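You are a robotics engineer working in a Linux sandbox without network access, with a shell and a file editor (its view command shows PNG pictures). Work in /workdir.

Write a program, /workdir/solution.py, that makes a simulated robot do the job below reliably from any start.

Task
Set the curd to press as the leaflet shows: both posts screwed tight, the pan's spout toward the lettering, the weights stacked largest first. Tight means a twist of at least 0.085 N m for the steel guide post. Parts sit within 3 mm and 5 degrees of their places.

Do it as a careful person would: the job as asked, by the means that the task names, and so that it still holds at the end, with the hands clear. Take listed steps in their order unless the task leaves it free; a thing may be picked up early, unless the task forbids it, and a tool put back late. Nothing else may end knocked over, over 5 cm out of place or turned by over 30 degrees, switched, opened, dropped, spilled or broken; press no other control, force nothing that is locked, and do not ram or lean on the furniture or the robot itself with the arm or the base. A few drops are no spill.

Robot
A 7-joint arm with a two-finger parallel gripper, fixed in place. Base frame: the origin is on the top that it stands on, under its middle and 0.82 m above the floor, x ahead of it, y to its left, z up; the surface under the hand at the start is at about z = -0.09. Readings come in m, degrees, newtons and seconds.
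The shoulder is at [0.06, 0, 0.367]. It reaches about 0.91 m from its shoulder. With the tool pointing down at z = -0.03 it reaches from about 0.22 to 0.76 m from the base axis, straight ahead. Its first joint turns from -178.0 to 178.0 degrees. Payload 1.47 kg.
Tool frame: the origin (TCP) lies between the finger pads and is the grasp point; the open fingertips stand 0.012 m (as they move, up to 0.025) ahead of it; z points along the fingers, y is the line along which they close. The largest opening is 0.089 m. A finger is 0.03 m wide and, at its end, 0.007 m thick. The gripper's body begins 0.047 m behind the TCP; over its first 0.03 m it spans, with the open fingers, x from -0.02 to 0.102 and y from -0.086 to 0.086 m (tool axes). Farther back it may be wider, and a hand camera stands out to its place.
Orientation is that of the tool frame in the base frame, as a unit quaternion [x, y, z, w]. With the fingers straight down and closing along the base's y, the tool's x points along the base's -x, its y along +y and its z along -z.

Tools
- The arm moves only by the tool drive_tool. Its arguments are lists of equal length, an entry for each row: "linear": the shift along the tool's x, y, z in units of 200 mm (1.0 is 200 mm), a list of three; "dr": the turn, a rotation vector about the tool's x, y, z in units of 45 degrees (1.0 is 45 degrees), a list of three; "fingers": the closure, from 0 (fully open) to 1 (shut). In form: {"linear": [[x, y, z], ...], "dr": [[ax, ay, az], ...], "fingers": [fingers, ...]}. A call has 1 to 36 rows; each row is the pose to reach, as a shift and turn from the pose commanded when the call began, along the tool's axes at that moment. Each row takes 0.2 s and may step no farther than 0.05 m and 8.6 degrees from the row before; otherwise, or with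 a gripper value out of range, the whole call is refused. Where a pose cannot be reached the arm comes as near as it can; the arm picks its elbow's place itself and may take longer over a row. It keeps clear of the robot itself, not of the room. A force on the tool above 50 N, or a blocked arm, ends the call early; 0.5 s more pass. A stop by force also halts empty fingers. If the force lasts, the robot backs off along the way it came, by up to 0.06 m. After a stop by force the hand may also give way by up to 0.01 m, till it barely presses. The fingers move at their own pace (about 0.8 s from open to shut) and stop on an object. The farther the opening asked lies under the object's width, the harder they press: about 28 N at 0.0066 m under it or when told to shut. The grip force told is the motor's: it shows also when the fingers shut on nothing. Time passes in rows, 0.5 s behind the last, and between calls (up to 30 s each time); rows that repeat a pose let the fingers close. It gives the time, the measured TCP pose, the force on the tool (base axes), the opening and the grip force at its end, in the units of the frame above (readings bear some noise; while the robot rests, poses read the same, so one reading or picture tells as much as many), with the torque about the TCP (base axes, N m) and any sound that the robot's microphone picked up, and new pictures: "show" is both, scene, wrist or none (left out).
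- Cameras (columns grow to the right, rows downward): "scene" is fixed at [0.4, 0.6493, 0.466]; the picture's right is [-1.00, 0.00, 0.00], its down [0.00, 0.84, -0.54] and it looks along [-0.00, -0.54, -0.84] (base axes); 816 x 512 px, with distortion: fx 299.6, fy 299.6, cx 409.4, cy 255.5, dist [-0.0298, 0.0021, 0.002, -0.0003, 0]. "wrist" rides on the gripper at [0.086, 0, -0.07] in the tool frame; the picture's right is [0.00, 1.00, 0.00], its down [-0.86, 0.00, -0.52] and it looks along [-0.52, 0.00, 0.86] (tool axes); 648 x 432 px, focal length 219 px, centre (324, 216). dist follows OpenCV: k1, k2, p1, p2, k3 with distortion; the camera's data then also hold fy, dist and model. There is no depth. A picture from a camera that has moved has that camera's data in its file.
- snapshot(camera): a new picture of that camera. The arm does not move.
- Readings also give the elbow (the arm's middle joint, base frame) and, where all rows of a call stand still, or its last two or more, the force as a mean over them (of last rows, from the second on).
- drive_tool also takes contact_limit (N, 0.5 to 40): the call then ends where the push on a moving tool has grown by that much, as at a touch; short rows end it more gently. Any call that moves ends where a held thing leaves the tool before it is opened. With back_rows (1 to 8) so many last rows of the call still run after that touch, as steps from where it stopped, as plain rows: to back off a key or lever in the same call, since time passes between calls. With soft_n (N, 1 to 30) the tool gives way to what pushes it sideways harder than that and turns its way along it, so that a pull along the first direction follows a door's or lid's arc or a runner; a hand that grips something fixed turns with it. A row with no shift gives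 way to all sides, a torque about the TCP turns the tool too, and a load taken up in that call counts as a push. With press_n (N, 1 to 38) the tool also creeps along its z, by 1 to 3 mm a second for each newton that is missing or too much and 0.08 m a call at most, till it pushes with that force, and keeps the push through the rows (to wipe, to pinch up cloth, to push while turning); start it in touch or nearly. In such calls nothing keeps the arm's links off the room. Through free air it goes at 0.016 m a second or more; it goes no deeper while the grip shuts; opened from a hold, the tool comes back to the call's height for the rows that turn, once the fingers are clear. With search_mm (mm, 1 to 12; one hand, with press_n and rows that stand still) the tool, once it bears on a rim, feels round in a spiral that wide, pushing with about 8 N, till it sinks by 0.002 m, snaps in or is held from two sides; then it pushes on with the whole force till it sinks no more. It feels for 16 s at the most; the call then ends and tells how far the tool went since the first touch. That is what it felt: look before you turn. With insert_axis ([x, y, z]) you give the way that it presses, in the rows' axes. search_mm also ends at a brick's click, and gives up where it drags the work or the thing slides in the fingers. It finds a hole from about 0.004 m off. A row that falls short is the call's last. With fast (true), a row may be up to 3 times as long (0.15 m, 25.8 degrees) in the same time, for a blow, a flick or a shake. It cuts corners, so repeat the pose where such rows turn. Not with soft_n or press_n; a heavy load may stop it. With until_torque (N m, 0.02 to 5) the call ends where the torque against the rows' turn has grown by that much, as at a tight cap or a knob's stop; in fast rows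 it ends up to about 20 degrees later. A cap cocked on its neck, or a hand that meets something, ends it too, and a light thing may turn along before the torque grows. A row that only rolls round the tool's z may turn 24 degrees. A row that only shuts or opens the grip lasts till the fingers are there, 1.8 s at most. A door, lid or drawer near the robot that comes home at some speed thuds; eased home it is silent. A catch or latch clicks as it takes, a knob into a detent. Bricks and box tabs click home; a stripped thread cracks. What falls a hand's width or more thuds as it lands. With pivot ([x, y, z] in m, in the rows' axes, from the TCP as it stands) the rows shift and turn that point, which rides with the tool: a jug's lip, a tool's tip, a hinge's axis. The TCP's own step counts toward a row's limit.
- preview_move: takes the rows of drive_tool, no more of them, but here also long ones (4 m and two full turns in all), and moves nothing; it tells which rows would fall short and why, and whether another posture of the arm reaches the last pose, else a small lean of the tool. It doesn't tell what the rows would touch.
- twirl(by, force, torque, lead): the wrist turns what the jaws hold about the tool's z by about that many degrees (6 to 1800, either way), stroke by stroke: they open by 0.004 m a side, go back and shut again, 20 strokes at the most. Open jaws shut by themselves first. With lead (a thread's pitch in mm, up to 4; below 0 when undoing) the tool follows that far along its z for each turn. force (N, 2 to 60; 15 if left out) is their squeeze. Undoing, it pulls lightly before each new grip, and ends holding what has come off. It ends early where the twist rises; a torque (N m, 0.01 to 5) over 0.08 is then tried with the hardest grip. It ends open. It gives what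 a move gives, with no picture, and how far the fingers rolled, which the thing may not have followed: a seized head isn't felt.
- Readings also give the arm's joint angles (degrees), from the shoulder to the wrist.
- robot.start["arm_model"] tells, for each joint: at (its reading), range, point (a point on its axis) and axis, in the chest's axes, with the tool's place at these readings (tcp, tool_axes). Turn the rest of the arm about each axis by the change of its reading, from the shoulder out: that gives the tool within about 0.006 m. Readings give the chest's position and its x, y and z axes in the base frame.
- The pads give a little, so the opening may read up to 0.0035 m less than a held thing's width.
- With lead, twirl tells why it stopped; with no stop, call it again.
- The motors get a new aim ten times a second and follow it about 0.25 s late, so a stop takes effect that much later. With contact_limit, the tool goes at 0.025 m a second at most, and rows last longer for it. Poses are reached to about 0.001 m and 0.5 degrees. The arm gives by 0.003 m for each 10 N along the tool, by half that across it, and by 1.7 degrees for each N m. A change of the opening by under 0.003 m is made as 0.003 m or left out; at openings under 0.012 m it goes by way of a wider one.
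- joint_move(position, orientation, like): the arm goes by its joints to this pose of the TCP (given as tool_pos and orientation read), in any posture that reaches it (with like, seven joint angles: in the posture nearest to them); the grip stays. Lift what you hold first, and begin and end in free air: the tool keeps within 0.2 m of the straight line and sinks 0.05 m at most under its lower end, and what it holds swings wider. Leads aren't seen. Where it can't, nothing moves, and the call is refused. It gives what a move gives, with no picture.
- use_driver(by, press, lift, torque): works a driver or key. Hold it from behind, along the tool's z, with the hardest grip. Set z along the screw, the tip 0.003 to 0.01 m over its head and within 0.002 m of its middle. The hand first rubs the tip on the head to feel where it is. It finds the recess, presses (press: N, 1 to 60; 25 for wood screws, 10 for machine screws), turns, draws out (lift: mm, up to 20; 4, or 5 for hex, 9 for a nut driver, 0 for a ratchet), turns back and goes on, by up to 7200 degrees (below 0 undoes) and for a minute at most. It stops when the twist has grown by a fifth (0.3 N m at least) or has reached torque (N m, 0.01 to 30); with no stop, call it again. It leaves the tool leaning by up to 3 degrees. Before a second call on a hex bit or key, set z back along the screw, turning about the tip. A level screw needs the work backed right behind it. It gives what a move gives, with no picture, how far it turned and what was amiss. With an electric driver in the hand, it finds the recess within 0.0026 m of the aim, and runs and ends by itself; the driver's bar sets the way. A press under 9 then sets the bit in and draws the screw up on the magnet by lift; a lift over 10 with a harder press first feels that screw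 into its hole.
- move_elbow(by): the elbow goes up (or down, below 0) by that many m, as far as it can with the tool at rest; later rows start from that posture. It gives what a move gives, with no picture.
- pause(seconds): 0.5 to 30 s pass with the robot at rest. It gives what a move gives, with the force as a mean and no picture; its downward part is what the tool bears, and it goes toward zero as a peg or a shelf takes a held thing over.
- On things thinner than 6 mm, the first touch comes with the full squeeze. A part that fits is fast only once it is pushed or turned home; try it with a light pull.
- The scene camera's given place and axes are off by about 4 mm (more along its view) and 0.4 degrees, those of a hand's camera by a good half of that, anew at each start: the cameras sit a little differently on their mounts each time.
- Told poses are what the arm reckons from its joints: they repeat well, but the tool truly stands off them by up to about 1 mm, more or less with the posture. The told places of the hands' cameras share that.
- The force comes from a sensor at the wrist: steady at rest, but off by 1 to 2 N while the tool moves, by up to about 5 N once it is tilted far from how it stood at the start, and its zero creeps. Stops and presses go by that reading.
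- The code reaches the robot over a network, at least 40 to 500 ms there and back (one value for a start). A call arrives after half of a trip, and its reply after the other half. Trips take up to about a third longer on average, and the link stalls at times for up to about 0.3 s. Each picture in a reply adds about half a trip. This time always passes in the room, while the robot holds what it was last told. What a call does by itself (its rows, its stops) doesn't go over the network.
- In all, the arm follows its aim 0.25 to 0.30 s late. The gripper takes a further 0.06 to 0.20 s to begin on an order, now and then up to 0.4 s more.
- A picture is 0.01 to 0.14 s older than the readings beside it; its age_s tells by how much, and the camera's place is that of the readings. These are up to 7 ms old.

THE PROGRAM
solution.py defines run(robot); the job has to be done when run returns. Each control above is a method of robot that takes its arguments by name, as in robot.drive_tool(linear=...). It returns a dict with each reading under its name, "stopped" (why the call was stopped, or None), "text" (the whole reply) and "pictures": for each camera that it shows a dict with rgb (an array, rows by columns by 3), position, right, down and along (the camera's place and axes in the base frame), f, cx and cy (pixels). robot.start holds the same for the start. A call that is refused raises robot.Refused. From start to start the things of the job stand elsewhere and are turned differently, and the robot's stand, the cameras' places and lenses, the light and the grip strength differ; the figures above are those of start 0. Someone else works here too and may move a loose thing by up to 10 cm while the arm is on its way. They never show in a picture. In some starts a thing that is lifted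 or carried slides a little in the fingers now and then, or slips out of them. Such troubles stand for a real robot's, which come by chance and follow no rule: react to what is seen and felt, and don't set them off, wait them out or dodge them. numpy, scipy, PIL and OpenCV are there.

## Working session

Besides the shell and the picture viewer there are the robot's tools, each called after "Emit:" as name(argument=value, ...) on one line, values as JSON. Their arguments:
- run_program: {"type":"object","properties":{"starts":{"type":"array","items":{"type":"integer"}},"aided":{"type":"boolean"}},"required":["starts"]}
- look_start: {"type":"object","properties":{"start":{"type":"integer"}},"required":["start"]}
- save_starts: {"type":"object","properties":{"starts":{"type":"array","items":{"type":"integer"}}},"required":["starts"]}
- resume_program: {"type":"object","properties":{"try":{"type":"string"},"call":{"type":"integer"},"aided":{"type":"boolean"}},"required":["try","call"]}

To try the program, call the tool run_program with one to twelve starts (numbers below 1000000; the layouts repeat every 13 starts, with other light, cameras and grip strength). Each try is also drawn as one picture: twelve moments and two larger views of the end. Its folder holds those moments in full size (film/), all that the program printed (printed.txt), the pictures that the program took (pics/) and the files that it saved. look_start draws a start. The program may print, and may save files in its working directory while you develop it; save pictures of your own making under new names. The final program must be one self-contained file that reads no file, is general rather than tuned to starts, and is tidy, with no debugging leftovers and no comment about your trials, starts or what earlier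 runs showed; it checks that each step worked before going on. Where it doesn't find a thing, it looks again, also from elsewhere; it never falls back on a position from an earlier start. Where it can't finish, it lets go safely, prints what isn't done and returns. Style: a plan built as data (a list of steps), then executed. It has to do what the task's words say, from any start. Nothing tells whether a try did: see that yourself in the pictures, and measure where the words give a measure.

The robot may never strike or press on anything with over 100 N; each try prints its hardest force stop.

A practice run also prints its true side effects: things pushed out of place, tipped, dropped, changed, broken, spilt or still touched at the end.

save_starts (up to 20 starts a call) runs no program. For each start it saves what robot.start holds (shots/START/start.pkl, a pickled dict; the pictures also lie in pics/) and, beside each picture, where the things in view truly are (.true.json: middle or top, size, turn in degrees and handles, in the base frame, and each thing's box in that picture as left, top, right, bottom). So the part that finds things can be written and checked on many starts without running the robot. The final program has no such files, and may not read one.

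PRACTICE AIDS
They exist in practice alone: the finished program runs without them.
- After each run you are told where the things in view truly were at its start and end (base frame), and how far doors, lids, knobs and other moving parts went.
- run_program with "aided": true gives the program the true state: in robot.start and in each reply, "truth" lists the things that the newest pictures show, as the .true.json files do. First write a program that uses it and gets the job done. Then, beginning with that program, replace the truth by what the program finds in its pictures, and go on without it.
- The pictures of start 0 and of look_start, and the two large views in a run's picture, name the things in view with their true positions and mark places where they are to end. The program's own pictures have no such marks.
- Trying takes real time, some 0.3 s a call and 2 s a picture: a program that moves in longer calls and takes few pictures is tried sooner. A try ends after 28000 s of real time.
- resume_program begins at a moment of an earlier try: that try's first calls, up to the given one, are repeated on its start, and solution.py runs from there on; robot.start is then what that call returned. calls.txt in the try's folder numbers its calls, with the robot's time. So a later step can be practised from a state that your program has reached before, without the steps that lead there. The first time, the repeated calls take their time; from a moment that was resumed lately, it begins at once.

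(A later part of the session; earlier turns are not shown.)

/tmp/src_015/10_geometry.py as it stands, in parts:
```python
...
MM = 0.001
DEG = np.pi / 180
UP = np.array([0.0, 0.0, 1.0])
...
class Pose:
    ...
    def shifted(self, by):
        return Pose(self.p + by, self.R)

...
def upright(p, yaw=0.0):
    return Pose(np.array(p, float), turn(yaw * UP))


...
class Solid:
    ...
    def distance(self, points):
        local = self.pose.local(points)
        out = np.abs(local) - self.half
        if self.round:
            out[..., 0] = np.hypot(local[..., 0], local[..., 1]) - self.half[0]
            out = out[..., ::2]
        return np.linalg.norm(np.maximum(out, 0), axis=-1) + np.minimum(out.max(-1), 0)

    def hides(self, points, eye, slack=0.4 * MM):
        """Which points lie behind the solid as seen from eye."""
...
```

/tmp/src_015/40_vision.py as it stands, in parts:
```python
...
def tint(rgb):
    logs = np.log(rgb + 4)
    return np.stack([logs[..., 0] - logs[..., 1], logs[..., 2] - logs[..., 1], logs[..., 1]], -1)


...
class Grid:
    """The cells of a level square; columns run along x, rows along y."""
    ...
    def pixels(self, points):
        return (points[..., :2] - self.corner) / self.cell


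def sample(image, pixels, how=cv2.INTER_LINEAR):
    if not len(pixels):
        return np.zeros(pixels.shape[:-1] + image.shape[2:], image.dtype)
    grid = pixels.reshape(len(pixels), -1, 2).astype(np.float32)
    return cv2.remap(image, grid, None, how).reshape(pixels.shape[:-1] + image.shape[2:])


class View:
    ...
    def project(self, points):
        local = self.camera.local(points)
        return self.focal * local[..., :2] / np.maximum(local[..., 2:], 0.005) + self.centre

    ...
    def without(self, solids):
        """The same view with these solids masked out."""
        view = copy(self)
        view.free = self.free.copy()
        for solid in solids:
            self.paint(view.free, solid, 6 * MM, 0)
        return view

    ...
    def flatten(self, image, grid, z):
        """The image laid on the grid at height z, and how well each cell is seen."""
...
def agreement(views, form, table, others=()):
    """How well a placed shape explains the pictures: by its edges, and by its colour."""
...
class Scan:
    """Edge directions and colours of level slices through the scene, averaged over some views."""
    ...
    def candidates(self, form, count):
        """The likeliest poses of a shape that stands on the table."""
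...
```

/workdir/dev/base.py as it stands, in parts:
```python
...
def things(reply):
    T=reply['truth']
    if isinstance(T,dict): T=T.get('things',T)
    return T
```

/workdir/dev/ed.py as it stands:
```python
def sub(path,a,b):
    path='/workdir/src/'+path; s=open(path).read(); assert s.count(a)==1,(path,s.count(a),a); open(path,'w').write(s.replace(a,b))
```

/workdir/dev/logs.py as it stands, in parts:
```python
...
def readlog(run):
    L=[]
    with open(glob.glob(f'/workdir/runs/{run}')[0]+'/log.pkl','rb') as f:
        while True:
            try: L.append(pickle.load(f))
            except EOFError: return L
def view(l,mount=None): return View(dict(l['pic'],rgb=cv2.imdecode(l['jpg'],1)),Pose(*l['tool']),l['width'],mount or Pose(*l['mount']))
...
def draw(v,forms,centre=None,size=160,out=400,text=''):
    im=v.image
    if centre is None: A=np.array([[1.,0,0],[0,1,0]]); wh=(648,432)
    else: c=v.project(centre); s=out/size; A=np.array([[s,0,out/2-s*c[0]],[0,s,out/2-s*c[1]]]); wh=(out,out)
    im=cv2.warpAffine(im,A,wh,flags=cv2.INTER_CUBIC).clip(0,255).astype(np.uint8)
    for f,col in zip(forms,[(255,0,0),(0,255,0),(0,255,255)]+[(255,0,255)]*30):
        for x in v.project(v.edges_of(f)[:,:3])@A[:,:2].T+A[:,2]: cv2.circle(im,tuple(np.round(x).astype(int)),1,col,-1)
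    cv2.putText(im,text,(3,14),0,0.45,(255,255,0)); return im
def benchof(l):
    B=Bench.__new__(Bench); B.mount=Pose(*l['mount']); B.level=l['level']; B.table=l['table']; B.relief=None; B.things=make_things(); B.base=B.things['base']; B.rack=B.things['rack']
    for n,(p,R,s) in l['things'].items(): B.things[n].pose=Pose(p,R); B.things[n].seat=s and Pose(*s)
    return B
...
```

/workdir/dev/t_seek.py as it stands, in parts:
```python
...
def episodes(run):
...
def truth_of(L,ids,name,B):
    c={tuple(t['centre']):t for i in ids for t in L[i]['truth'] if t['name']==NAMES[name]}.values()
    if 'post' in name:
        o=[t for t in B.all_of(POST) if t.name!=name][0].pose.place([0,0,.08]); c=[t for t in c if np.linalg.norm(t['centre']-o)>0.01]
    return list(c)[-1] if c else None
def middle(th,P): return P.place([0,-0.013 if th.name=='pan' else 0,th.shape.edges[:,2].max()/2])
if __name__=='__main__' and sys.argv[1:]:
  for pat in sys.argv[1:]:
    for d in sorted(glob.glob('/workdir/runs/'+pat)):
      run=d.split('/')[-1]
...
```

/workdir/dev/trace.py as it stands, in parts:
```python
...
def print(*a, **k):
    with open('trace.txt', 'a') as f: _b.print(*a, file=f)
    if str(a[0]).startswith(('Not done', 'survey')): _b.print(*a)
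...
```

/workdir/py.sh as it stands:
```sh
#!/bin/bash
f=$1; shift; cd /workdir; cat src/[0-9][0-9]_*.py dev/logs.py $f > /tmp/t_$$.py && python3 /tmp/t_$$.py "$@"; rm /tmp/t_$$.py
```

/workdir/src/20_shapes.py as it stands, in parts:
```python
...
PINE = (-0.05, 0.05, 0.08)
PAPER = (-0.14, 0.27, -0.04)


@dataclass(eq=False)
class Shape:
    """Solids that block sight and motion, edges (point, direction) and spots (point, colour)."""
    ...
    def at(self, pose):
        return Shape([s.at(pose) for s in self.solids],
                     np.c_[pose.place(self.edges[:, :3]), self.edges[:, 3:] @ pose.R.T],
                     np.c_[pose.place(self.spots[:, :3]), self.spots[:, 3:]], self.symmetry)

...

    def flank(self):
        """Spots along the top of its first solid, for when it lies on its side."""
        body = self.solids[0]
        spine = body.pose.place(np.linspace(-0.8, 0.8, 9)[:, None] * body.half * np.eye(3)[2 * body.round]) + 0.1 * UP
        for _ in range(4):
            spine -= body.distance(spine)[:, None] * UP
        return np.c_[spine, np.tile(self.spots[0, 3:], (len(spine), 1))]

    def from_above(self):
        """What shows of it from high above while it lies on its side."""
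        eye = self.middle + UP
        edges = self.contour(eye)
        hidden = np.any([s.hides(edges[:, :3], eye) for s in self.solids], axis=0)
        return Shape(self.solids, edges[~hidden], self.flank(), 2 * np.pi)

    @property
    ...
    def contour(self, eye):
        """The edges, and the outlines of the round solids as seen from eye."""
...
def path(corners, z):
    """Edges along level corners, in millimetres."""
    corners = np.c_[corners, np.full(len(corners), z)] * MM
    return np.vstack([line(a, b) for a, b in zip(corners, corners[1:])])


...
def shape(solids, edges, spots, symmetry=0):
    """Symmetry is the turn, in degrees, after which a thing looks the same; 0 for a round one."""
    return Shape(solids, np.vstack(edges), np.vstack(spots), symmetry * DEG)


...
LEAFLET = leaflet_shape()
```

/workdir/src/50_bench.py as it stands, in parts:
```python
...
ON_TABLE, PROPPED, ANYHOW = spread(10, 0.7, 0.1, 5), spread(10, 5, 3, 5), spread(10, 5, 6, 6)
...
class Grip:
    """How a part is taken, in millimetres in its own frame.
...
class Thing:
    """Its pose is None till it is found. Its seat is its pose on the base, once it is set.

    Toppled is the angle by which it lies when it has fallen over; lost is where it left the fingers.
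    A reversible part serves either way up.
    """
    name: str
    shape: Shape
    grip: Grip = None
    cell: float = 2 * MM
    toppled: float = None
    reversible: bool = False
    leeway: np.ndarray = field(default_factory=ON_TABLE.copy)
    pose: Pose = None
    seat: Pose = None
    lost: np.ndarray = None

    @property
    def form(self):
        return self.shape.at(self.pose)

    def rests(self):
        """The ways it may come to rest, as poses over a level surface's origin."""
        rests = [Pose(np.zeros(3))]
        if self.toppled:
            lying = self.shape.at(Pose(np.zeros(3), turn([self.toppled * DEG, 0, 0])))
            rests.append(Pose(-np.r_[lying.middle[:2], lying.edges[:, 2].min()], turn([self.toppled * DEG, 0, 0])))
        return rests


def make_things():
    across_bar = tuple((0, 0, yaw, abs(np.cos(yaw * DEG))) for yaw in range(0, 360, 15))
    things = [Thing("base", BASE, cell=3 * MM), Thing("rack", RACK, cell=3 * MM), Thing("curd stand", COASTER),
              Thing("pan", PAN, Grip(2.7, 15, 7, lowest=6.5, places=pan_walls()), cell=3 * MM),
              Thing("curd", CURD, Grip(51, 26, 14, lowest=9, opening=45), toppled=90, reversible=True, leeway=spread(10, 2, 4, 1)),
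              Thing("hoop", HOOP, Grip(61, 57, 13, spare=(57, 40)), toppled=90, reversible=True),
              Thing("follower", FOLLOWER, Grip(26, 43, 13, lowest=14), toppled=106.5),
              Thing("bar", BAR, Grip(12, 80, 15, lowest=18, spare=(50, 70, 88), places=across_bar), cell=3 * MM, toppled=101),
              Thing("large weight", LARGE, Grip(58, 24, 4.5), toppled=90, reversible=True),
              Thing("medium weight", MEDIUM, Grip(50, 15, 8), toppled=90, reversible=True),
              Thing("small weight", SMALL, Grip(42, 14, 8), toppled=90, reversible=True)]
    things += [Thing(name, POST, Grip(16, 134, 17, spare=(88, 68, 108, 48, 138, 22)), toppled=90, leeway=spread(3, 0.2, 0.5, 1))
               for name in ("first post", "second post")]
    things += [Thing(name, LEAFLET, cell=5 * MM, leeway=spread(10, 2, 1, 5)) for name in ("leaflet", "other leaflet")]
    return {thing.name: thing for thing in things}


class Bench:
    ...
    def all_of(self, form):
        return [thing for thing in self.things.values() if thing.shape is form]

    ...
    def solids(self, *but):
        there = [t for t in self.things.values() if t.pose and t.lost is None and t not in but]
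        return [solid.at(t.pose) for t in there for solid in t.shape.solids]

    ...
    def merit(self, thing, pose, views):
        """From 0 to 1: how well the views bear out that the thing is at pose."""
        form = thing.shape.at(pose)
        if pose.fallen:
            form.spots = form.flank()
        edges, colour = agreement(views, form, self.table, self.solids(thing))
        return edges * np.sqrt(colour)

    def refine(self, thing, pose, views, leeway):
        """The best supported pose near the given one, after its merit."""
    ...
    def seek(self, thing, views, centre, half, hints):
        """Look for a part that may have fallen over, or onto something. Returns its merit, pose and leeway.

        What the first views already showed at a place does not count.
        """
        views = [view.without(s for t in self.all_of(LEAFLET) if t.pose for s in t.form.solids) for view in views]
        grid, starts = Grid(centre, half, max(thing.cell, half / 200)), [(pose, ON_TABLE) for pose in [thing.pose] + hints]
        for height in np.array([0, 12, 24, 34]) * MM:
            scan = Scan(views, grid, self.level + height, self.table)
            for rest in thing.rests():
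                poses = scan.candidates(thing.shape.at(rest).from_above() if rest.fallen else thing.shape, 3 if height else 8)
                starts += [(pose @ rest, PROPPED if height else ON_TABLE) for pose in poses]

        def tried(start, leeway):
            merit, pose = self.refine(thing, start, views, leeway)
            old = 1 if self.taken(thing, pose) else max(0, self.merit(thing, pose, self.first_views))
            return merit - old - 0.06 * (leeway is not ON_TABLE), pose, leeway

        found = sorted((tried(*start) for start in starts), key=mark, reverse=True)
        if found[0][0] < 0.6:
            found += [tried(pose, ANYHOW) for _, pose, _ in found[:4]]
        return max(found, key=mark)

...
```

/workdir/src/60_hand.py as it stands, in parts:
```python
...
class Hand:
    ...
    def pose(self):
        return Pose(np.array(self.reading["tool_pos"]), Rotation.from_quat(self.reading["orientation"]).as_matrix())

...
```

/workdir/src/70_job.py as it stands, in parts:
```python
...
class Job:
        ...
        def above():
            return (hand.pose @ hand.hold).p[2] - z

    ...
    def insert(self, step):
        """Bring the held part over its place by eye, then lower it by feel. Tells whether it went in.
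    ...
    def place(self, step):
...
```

View /tmp/a.png

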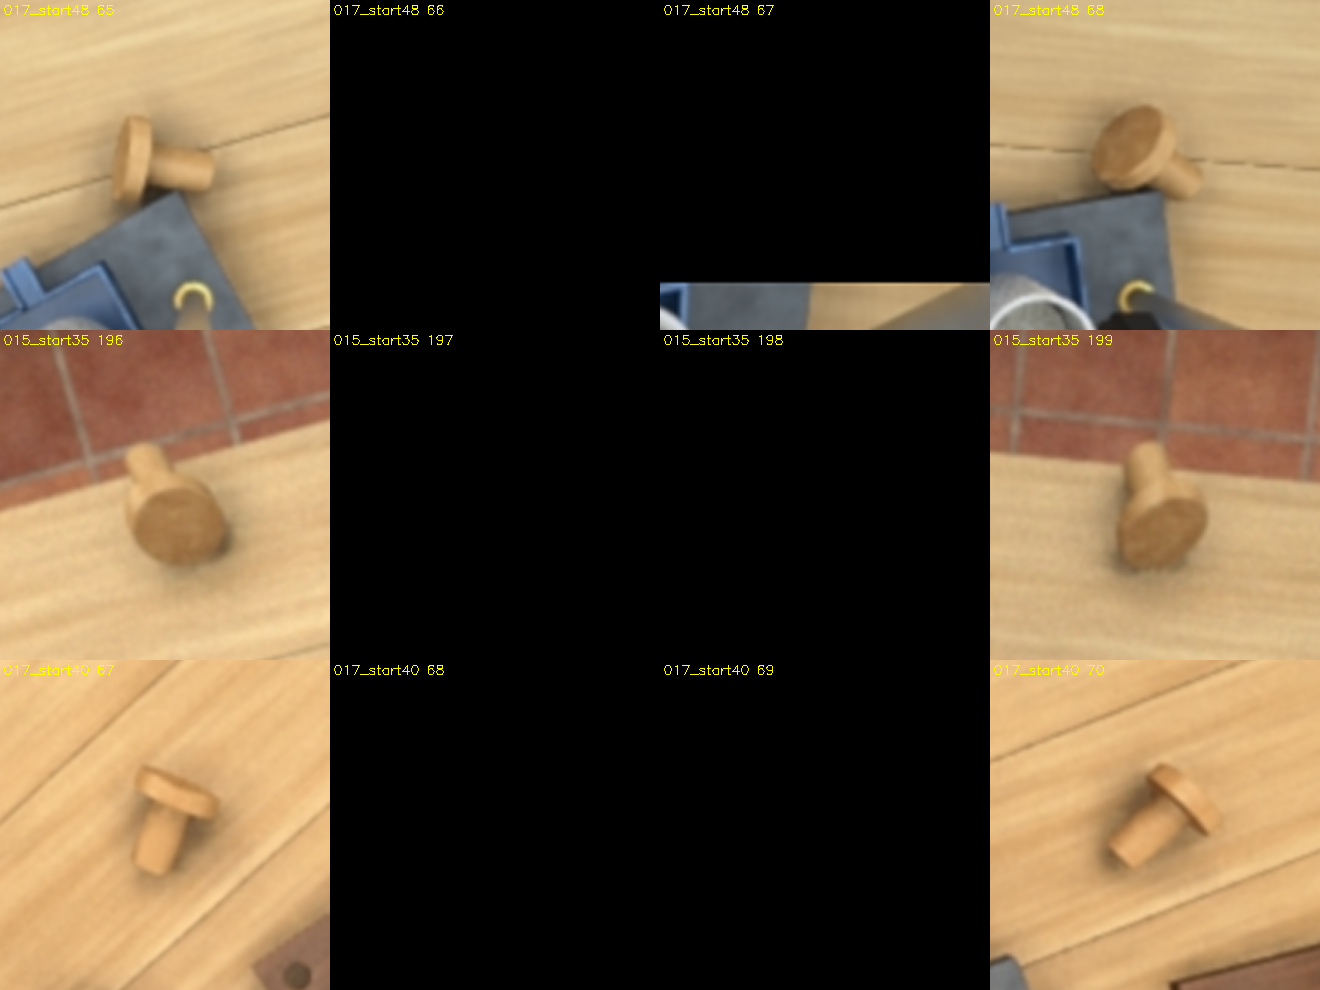

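```bash
cd /workdir && cat > dev/t_a.py <<'E'
exec(open('/workdir/dev/t_seek.py').read().split("if __name__")[0])
def changes(B,thing,views,grid):
    known=B.solids(thing)
    olds=[v.flatten(tint(v.image),grid,B.level) for v in B.first_views]
    total,weight=0,0.1
    for v in views:
        v=v.without(known)
        flat,seen=v.flatten(tint(v.image),grid,B.level)
        best=np.full(seen.shape,9.,np.float32)
        for old,was in olds:
            both=((was>0)&(seen>0)).astype(np.float32)
            d=(flat-old)*both[...,None]
            d-=cv2.blur(np.clip(d,-0.15,0.15),(61,61))/(cv2.blur(both,(61,61))[...,None]+1e-3)
            best=np.where(both>0,np.minimum(best,np.sqrt((d**2)@np.float32([4,4,1]))),best)
        seen=seen*(best<9)
        total=total+np.tanh(best/0.15)**2*seen; weight=weight+seen
    return cv2.GaussianBlur(total/weight,(0,0),0.012/grid.cell)
ims=[]
for pat in sys.argv[1:]:
  for d in sorted(glob.glob('/workdir/runs/'+pat)):
    run=d.split('/')[-1]; done=set()
    for L,ids,old in episodes(run):
        B=benchof(L[ids[0]]); B.first_views=old
        lost=L[ids[0]].get('lost')
        if not lost: continue
        for n,p in lost.items(): B.things[n].lost=p
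        name=list(lost)[-1]; th=B.things[name]; T=truth_of(L,ids[:4],name,B); t0=time.time()
        if not T or (name,tuple(np.round(T['centre'],2))) in done: continue
        done.add((name,tuple(np.round(T['centre'],2))))
        grid=Grid(th.lost,0.4,3*MM); m=changes(B,th,[view(L[i]) for i in ids[:4]],grid)
        pk=np.argwhere((m==ndimage.maximum_filter(m,15))&(m>0)); pk=pk[np.argsort(-m[tuple(pk.T)])][:30]
        dist=[np.hypot(*(grid.place(i,j,0)-T['centre'])[:2])/MM for i,j in pk]
        k=[n for n,x in enumerate(dist) if x<40][:1]
        print(run,ids[0],name,'tilt',T['tilt'],'rank',k,[round(dist[n]) for n in k],[round(float(m[tuple(pk[n])]),2) for n in k],'top',m[tuple(pk[:3].T)],'%.1fs'%(time.time()-t0),flush=True)
        im=cv2.cvtColor((m*255).clip(0,255).astype(np.uint8),8); cv2.circle(im,tuple(grid.pixels(np.array(T['centre'])).astype(int)),12,(0,0,255),1); cv2.putText(im,run[2:]+name,(2,12),0,0.4,(0,255,255)); ims.append(im)
ims+=[ims[0]*0]*(-len(ims)%6)
cv2.imwrite('/tmp/a.png',np.vstack([np.hstack(ims[k:k+6]) for k in range(0,len(ims),6)]))
E
./py.sh dev/t_a.py '017_*' '015_*' '014_*' 2>&1 | tail -60
```

```text
017_start37 36 pan tilt 0 rank [] [] [] top [0.86 0.86 0.68] 0.1s
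017_start38 39 pan tilt 0 rank [0] [15] [0.94] top [0.94 0.81 0.81] 0.1s
017_start40 67 follower tilt 107 rank [0] [16] [0.72] top [0.72 0.67 0.59] 0.1s
017_start40 82 follower tilt 107 rank [1] [15] [0.67] top [0.67 0.67 0.39] 0.1s
017_start40 116 follower tilt 107 rank [1] [22] [0.65] top [0.67 0.65 0.42] 0.1s
017_start45 82 large weight tilt 0 rank [20] [32] [0.3] top [0.63 0.63 0.59] 0.1s
017_start45 107 small weight tilt 0 rank [28] [33] [0.21] top [0.71 0.69 0.67] 0.1s
017_start48 65 follower tilt 107 rank [16] [25] [0.47] top [0.7  0.7  0.69] 0.1s
015_start29 18 first post tilt 90 rank [10] [34] [0.66] top [0.74 0.69 0.68] 0.1s
015_start29 60 pan tilt 0 rank [] [] [] top [0.79 0.68 0.5 ] 0.1s
015_start29 70 pan tilt 0 rank [] [] [] top [0.83 0.7  0.67] 0.1s
015_start29 95 hoop tilt 90 rank [0] [9] [0.89] top [0.89 0.68 0.65] 0.1s
015_start29 132 bar tilt 91 rank [] [] [] top [0.86 0.53 0.38] 0.1s
015_start30 47 curd tilt 0 rank [0] [8] [0.91] top [0.91 0.7  0.69] 0.1s
015_start30 64 hoop tilt 90 rank [0] [1] [0.89] top [0.89 0.68 0.65] 0.1s
015_start31 18 first post tilt 90 rank [] [] [] top [0.82 0.8  0.72] 0.2s
015_start32 38 pan tilt 15 rank [0] [15] [0.95] top [0.95 0.72 0.71] 0.1s
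015_start32 64 hoop tilt 90 rank [0] [10] [0.9] top [0.9  0.73 0.7 ] 0.1s
015_start33 18 first post tilt 0 rank [10] [3] [0.54] top [0.76 0.76 0.76] 0.1s
015_start33 46 pan tilt 0 rank [] [] [] top [0.74 0.74 0.73] 0.1s
015_start33 63 curd tilt 180 rank [0] [2] [0.88] top [0.88 0.76 0.72] 0.1s
015_start33 98 bar tilt 0 rank [] [] [] top [0.84 0.77 0.72] 0.1s
015_start34 53 curd tilt 0 rank [0] [4] [0.78] top [0.78 0.45 0.42] 0.1s
015_start34 88 bar tilt 0 rank [1] [27] [0.9] top [0.91 0.9  0.73] 0.1s
015_start34 115 medium weight tilt 180 rank [10] [24] [0.52] top [0.72 0.69 0.63] 0.1s
015_start34 132 small weight tilt 0 rank [] [] [] top [0.74 0.68 0.68] 0.1s
015_start35 131 pan tilt 3 rank [] [] [] top [0.81 0.79 0.78] 0.1s
015_start35 196 follower tilt 107 rank [0] [14] [0.85] top [0.85 0.7  0.69] 0.1s
015_start36 18 first post tilt 90 rank [] [] [] top [0.78 0.75 0.74] 0.1s
```

View /tmp/a.png

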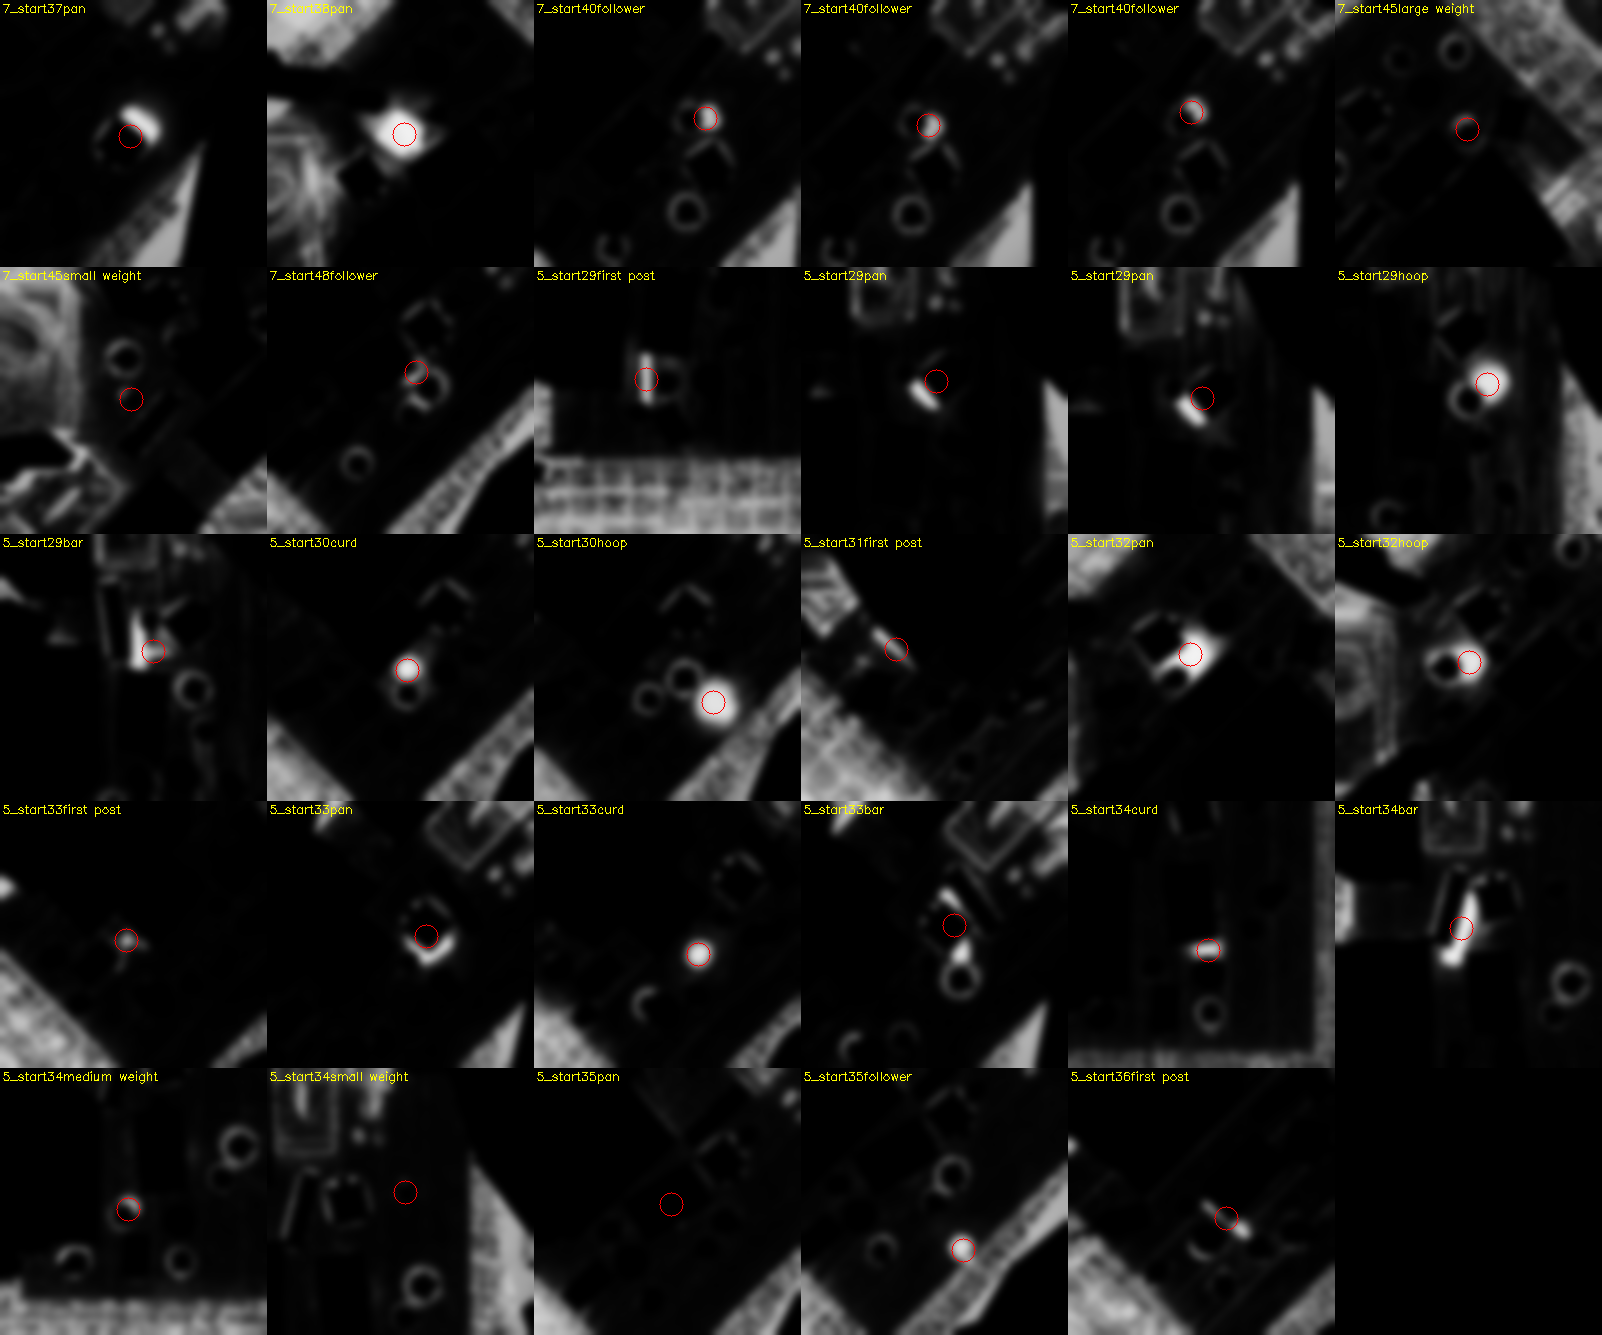

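```bash
cd /workdir && cat > dev/t_a.py <<'E'
exec(open('/workdir/dev/t_seek.py').read().split("if __name__")[0])
for pat in sys.argv[1:]:
  for d in sorted(glob.glob('/workdir/runs/'+pat)):
    run=d.split('/')[-1]; done=set()
    for L,ids,old in episodes(run):
        B=benchof(L[ids[0]]); B.first_views=old
        lost=L[ids[0]].get('lost')
        if not lost: continue
        for n,p in lost.items(): B.things[n].lost=p
        name=list(lost)[-1]; th=B.things[name]; T=truth_of(L,ids[:4],name,B); t0=time.time()
        if not T or (name,tuple(np.round(T['centre'],2))) in done or not 45<T['tilt']<135: continue
        done.add((name,tuple(np.round(T['centre'],2))))
        V=[view(L[i]) for i in ids[:4]]
        print(run,ids[0],name,end=' ')
        for W in ([v.without(s for t in B.all_of(LEAFLET) if t.pose for s in t.form.solids) for v in V],[v.without(B.solids(th)) for v in V]):
            scan=Scan(W,Grid(th.lost,0.28,th.cell),B.level,B.table)
            for rest in th.rests():
                P=[p@rest for p in scan.candidates(th.shape.at(rest).from_above() if rest.fallen else th.shape,40)]
                dist=[np.hypot(*(middle(th,p)-T['centre'])[:2])/MM for p in P]
                print('|',[(n,round(x))+((round(B.refine(th,P[n],V,ON_TABLE)[0],2),) if rest.fallen else ()) for n,x in enumerate(dist) if x<25][:3],end=' ')
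        print()
E
./py.sh dev/t_a.py '017_*' '015_*'  2>&1 | sed 's/np.float64//g' | tail -60
```

```text
017_start40 67 follower | [(1, 8), (26, 13), (28, 8)] | [(0, 5, (0.4)), (18, 23, (0.19)), (22, 16, (0.05))] | [(1, 8), (8, 13), (10, 8)] | [(0, 5, (0.4)), (6, 23, (0.19)), (8, 16, (0.05))] 
017_start40 82 follower | [(1, 16), (18, 15), (31, 11)] | [(0, 9, (0.16)), (3, 22, (0.28)), (6, 23, (0.18))] | [(0, 16), (12, 15), (17, 11)] | [(0, 9, (0.16)), (2, 22, (0.28)), (4, 23, (0.18))] 
017_start40 116 follower | [(1, 11)] | [(0, 1, (0.44)), (2, 13, (0.07)), (9, 20, (0.07))] | [(0, 11)] | [(0, 1, (0.44)), (1, 13, (0.07)), (3, 20, (0.07))] 
017_start48 65 follower | [(0, 22), (1, 16)] | [(5, 20, (0.14)), (8, 22, (0.15)), (33, 12, (0.13))] | [(1, 15), (4, 22), (13, 23)] | [(0, 22, (0.15)), (1, 17, (0.14)), (4, 7, (0.12))] 
015_start29 18 first post | [(15, 20)] | [(0, 0, (0.45))] | [(3, 20), (10, 16), (11, 10)] | [(0, 2, (0.45))] 
015_start29 95 hoop | [(0, 14), (1, 10)] | [(0, 1, (0.71))] | [(0, 14), (1, 10)] | [(0, 1, (0.71))] 
015_start29 132 bar | [(5, 22)] | [(0, 5, (0.39))] | [] | [(0, 19, (0.35)), (1, 7, (0.39))] 
015_start30 64 hoop | [(0, 6), (1, 16), (2, 14)] | [(0, 0, (0.6))] | [(0, 6), (1, 16), (2, 14)] | [(0, 0, (0.6))] 
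015_start31 18 first post | [] | [(2, 20, (0.31))] | [] | [(0, 20, (0.31))] 
015_start32 64 hoop | [(0, 19), (9, 14)] | [(0, 3, (0.64)), (1, 18, (0.17))] | [(0, 19), (5, 14)] | [(0, 3, (0.64)), (1, 18, (0.17))] 
015_start35 196 follower | [(5, 17)] | [] | [(1, 17)] | [(28, 22, (0.1))] 
015_start36 18 first post | [(4, 21), (9, 13)] | [(0, 1, (0.64))] | [] | [(0, 1, (0.64))] 
```

```bash
cd /workdir && cat > dev/t_a.py <<'E'
exec(open('/workdir/dev/t_seek.py').read().split("if __name__")[0])
ims=[]
def lying(th,T,B):
    rest=th.rests()[1]; best=[]
    return [ (lambda p: p.shifted(np.r_[(np.array(T['centre'])-middle(th,p))[:2],0]))(upright([0,0,B.level],y*DEG)@rest) for y in range(0,360,15)]
for run,ids in (('017_start48',[65,68]),('015_start35',[196,199]),('017_start40',[67,70]),('017_start40',[75,76]),('017_start40',[82,85])):
    L=readlog(run); B=benchof(L[ids[0]]); th=B.things['follower']; T=truth_of(L,ids,'follower',B); V=[view(L[i]) for i in ids]
    t0=time.time()
    R=sorted((B.refine(th,p,V,ON_TABLE) for p in lying(th,T,B)),key=mark,reverse=True)
    P=R[0][1]; f=th.shape.at(P); f.spots=f.flank()
    print(run,ids,np.array([r[0] for r in R]),'err',(middle(th,P)-T['centre'])/MM,np.array(agreement(V,f,B.table,B.solids(th))),'%.1f'%(time.time()-t0))
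    for v in V:
        print('    ',np.array(agreement([v],f,B.table,B.solids(th))),(tint(sample(v.image,v.project(f.spots[:,:3])))-B.table).mean(0))
        ims.append(draw(v,[f],np.array(T['centre']),size=80,out=320))
ims+=[ims[0]*0]*(-len(ims)%4)
cv2.imwrite('/tmp/a.png',np.vstack([np.hstack(ims[k:k+4]) for k in range(0,len(ims),4)])[...,::-1])
E
./py.sh dev/t_a.py
```

```text
017_start48 [65, 68] [ 0.34  0.34  0.11  0.09  0.08  0.07  0.05  0.04  0.04  0.04  0.03  0.01  0.01  0.01  0.01  0.   -0.01 -0.01 -0.03 -0.04 -0.04 -0.05 -0.05 -0.07] err [0.51 0.9  2.08] [0.53 0.42] 1.7
     [0.5 0.4] [ 0.08 -0.12 -0.07]
     [0.49 0.39] [ 0.1  -0.12 -0.17]
015_start35 [196, 199] [ 0.28  0.27  0.2   0.06  0.05  0.04  0.04  0.03  0.02  0.02  0.02  0.02  0.01  0.01  0.01  0.   -0.   -0.   -0.   -0.   -0.01 -0.02 -0.02 -0.03] err [-2.36 -0.96  1.28] [0.5  0.32] 1.7
     [0.45 0.32] [ 0.1  -0.13 -0.31]
     [0.45 0.28] [ 0.11 -0.15 -0.39]
017_start40 [67, 70] [0.39 0.38 0.15 0.14 0.12 0.11 0.1  0.1  0.09 0.09 0.09 0.08 0.07 0.07 0.06 0.06 0.05 0.04 0.03 0.03 0.03 0.03 0.02 0.02] err [ 0.35  0.71 -0.48] [0.5 0.6] 1.7
     [0.48 0.37] [ 0.09 -0.13 -0.21]
     [0.46 0.77] [ 0.04 -0.03 -0.04]
017_start40 [75, 76] [ 0.31  0.29  0.1   0.07  0.07  0.07  0.07  0.07  0.07  0.05  0.04  0.03  0.01  0.01  0.    0.   -0.01 -0.01 -0.02 -0.02 -0.02 -0.02 -0.03 -0.03] err [ 0.35 -0.03 -0.48] [0.56 0.32] 1.6
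     [0.57 0.3 ] [ 0.1  -0.15 -0.27]
     [0.54 0.31] [ 0.1  -0.15 -0.26]
017_start40 [82, 85] [ 0.45  0.42  0.17  0.15  0.12  0.09  0.08  0.08  0.08  0.07  0.07  0.07  0.06  0.05  0.04  0.04  0.04  0.03  0.03  0.01  0.   -0.01 -0.02 -0.03] err [0.38 0.64 1.35] [0.53 0.7 ] 1.5
     [0.53 0.86] [-0.   -0.01  0.04]
     [0.47 0.47] [ 0.07 -0.1  -0.2 ]
```

View /tmp/a.png

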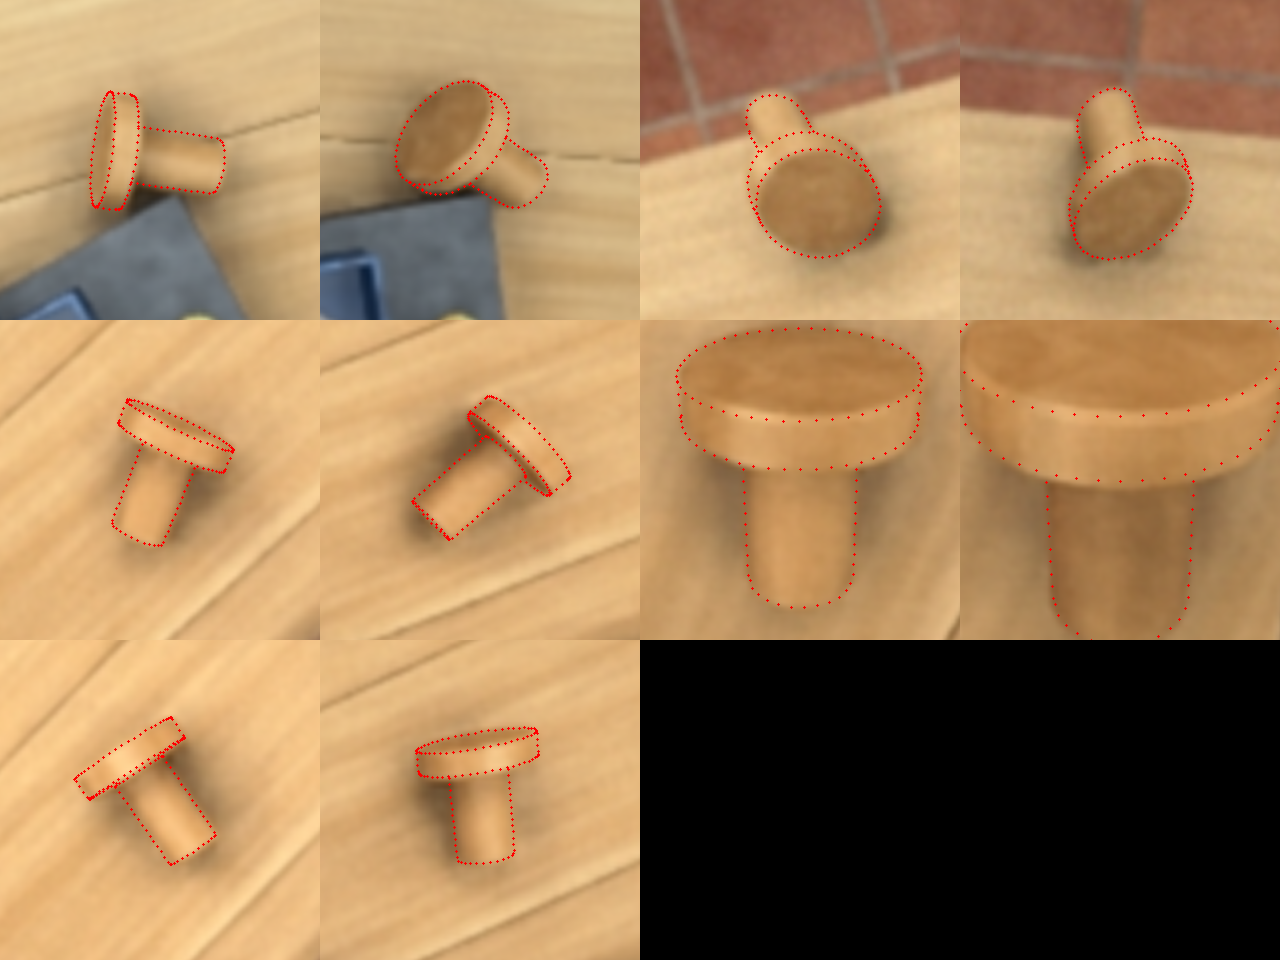

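```bash
cd /workdir && python3 - <<'E'
import sys; sys.path.insert(0,'/workdir/dev')
from ed import sub
f='src/20_shapes.py'
sub(f,'''PAPER = (-0.14, 0.27, -0.04)
''','''PAPER = (-0.14, 0.27, -0.04)
BEECH = (0.08, -0.11, -0.18)
''')
sub(f,'''    def flank(self):
        """Spots along the top of its first solid, for when it lies on its side."""
        body = self.solids[0]
        spine = body.pose.place(np.linspace(-0.8, 0.8, 9)[:, None] * body.half * np.eye(3)[2 * body.round]) + 0.1 * UP
        for _ in range(4):
            spine -= body.distance(spine)[:, None] * UP
        return np.c_[spine, np.tile(self.spots[0, 3:], (len(spine), 1))]

    def from_above(self):
        """What shows of it from high above while it lies on its side."""
        eye = self.middle + UP
        edges = self.contour(eye)
        hidden = np.any([s.hides(edges[:, :3], eye) for s in self.solids], axis=0)
        return Shape(self.solids, edges[~hidden], self.flank(), 2 * np.pi)
''','''    def from_above(self):
        """What shows of it from high above."""
        eye = self.middle + UP
        edges = self.contour(eye)
        hidden = np.any([s.hides(edges[:, :3], eye) for s in self.solids], axis=0)
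        return Shape(self.solids, edges[~hidden], self.spots, 2 * np.pi)
''')
f='src/50_bench.py'
sub(f,'''    Toppled is the angle by which it lies when it has fallen over; lost is where it left the fingers.
    A reversible part serves either way up.
''','''    Toppled is the angle by which it lies when it has fallen over, and flank its colour then, if that differs.
    A reversible part serves either way up. Lost is where it left the fingers.
''')
sub(f,'''    toppled: float = None
''','''    toppled: float = None
    flank: tuple = None
''')
sub(f,'''    def rests(self):
''','''    def looks(self, pose):
        """Its shape at a pose. Lying on its side, it has its spots along the top of its solids."""
        form = self.shape.at(pose)
        if pose.fallen:
            shares = np.linspace(-0.8, 0.8, 9)[:, None]
            spine = np.vstack([s.pose.place(shares * s.half * np.eye(3)[2 * s.round])
                               for s in form.solids[:2 if self.flank else 1]]) + 0.1 * UP
            for _ in range(4):
                spine -= np.min([s.distance(spine) for s in form.solids], axis=0)[:, None] * UP
            form.spots = np.c_[spine, np.tile(self.flank or form.spots[0, 3:], (len(spine), 1))]
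        return form

    def rests(self):
''')
sub(f,"Grip(26, 43, 13, lowest=14), toppled=106.5)","Grip(26, 43, 13, lowest=14), toppled=106.5, flank=BEECH)")
sub(f,'''        form = thing.shape.at(pose)
        if pose.fallen:
            form.spots = form.flank()
        edges, colour = agreement(views, form, self.table, self.solids(thing))
''','''        edges, colour = agreement(views, thing.looks(pose), self.table, self.solids(thing))
''')
sub(f,"scan.candidates(thing.shape.at(rest).from_above() if","scan.candidates(thing.looks(rest).from_above() if")
E
cat > dev/t_a.py <<'E'
exec(open('/workdir/dev/t_seek.py').read().split("if __name__")[0])
for pat in sys.argv[1:]:
  for d in sorted(glob.glob('/workdir/runs/'+pat)):
    run=d.split('/')[-1]; done=set()
    for L,ids,old in episodes(run):
        B=benchof(L[ids[0]]); B.first_views=old
        lost=L[ids[0]].get('lost')
        if not lost: continue
        for n,p in lost.items(): B.things[n].lost=p
        name=list(lost)[-1]; th=B.things[name]; T=truth_of(L,ids[:4],name,B); t0=time.time()
        if not T or (name,tuple(np.round(T['centre'],2))) in done or not 45<T['tilt']<135: continue
        done.add((name,tuple(np.round(T['centre'],2))))
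        V=[view(L[i]) for i in ids[:4]]
        print(run,ids[0],name,end=' ')
        for W in ([v.without(s for t in B.all_of(LEAFLET) if t.pose for s in t.form.solids) for v in V],[v.without(B.solids(th)) for v in V]):
            scan=Scan(W,Grid(th.lost,0.28,th.cell),B.level,B.table)
            for rest in th.rests()[1:]:
                P=[p@rest for p in scan.candidates(th.looks(rest).from_above() if rest.fallen else th.shape,40)]
                dist=[np.hypot(*(middle(th,p)-T['centre'])[:2])/MM for p in P]
                print('|',[(n,round(x))+((round(B.refine(th,P[n],V,ON_TABLE)[0],2),) if rest.fallen else ()) for n,x in enumerate(dist) if x<25][:3],end=' ')
        print()
E
./py.sh dev/t_a.py '017_*' '015_*'  2>&1 | sed 's/np.float64//g' | tail -60
```

```text
017_start40 67 follower Traceback (most recent call last):
  File "/tmp/t_6846.py", line 1749, in <module>
    P=[p@rest for p in scan.candidates(th.looks(rest).from_above() if rest.fallen else th.shape,40)]
                                       ^^^^^^^^
AttributeError: 'Thing' object has no attribute 'looks'Traceback (most recent call last):
  File "<stdin>", line 4, in <module>
  File "/workdir/dev/ed.py", line 2, in sub
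    path='/workdir/src/'+path; s=open(path).read(); assert s.count(a)==1,(path,s.count(a),a); open(path,'w').write(s.replace(a,b))
                                 ~~~~^^^^^^
FileNotFoundError: [Errno 2] No such file or directory: '/workdir/src/src/20_shapes.py'
```

```bash
cd /workdir && cp -r src /tmp/src_017 && python3 - <<'E'
import sys; sys.path.insert(0,'/workdir/dev')
from ed import sub
f='20_shapes.py'
sub(f,'''PAPER = (-0.14, 0.27, -0.04)
''','''PAPER = (-0.14, 0.27, -0.04)
BEECH = (0.08, -0.11, -0.18)
''')
sub(f,'''    def flank(self):
        """Spots along the top of its first solid, for when it lies on its side."""
        body = self.solids[0]
        spine = body.pose.place(np.linspace(-0.8, 0.8, 9)[:, None] * body.half * np.eye(3)[2 * body.round]) + 0.1 * UP
        for _ in range(4):
            spine -= body.distance(spine)[:, None] * UP
        return np.c_[spine, np.tile(self.spots[0, 3:], (len(spine), 1))]

    def from_above(self):
        """What shows of it from high above while it lies on its side."""
        eye = self.middle + UP
        edges = self.contour(eye)
        hidden = np.any([s.hides(edges[:, :3], eye) for s in self.solids], axis=0)
        return Shape(self.solids, edges[~hidden], self.flank(), 2 * np.pi)
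''','''    def from_above(self):
        """What shows of it from high above."""
        eye = self.middle + UP
        edges = self.contour(eye)
        hidden = np.any([s.hides(edges[:, :3], eye) for s in self.solids], axis=0)
        return Shape(self.solids, edges[~hidden], self.spots, 2 * np.pi)
''')
f='50_bench.py'
sub(f,'''    Toppled is the angle by which it lies when it has fallen over; lost is where it left the fingers.
    A reversible part serves either way up.
''','''    Toppled is the angle by which it lies when it has fallen over, and flank its colour then, if that differs.
    A reversible part serves either way up. Lost is where it left the fingers.
''')
sub(f,'''    toppled: float = None
''','''    toppled: float = None
    flank: tuple = None
''')
sub(f,'''    def rests(self):
''','''    def looks(self, pose):
        """Its shape at a pose. Lying on its side, it has its spots along the top of its solids."""
        form = self.shape.at(pose)
        if pose.fallen:
            shares = np.linspace(-0.8, 0.8, 9)[:, None]
            spine = np.vstack([s.pose.place(shares * s.half * np.eye(3)[2 * s.round])
                               for s in form.solids[:2 if self.flank else 1]]) + 0.1 * UP
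            for _ in range(4):
                spine -= np.min([s.distance(spine) for s in form.solids], axis=0)[:, None] * UP
            form.spots = np.c_[spine, np.tile(self.flank or form.spots[0, 3:], (len(spine), 1))]
        return form

    def rests(self):
''')
sub(f,"Grip(26, 43, 13, lowest=14), toppled=106.5)","Grip(26, 43, 13, lowest=14), toppled=106.5, flank=BEECH)")
sub(f,'''        form = thing.shape.at(pose)
        if pose.fallen:
            form.spots = form.flank()
        edges, colour = agreement(views, form, self.table, self.solids(thing))
''','''        edges, colour = agreement(views, thing.looks(pose), self.table, self.solids(thing))
''')
sub(f,"scan.candidates(thing.shape.at(rest).from_above() if","scan.candidates(thing.looks(rest).from_above() if")
E
./py.sh dev/t_a.py '017_*' '015_*'  2>&1 | sed 's/np.float64//g' | tail -60
```

```text
017_start40 67 follower | [(0, 1, (0.44))] | [(0, 1, (0.44))] 
017_start40 82 follower | [(0, 7, (0.4)), (1, 8, (0.41))] | [(0, 7, (0.4)), (1, 8, (0.41))] 
017_start40 116 follower | [(0, 2, (0.48)), (1, 24, (0.16))] | [(0, 2, (0.48)), (1, 24, (0.16))] 
017_start48 65 follower | [(0, 3, (0.47)), (1, 20, (0.17)), (5, 20, (0.12))] | [(0, 3, (0.47)), (1, 25, (0.02)), (3, 20, (0.12))] 
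015_start29 18 first post | [(0, 0, (0.45))] | [(0, 2, (0.45))] 
015_start29 95 hoop | [(0, 1, (0.71))] | [(0, 1, (0.71))] 
015_start29 132 bar | [(0, 5, (0.39))] | [(0, 19, (0.35)), (1, 7, (0.39))] 
015_start30 64 hoop | [(0, 0, (0.6))] | [(0, 0, (0.6))] 
015_start31 18 first post | [(2, 20, (0.31))] | [(0, 20, (0.31))] 
015_start32 64 hoop | [(0, 3, (0.64)), (1, 18, (0.17))] | [(0, 3, (0.64)), (1, 18, (0.17))] 
015_start35 196 follower | [(0, 2, (0.43))] | [(0, 2, (0.43))] 
015_start36 18 first post | [(0, 1, (0.64))] | [(0, 1, (0.64))] 
```

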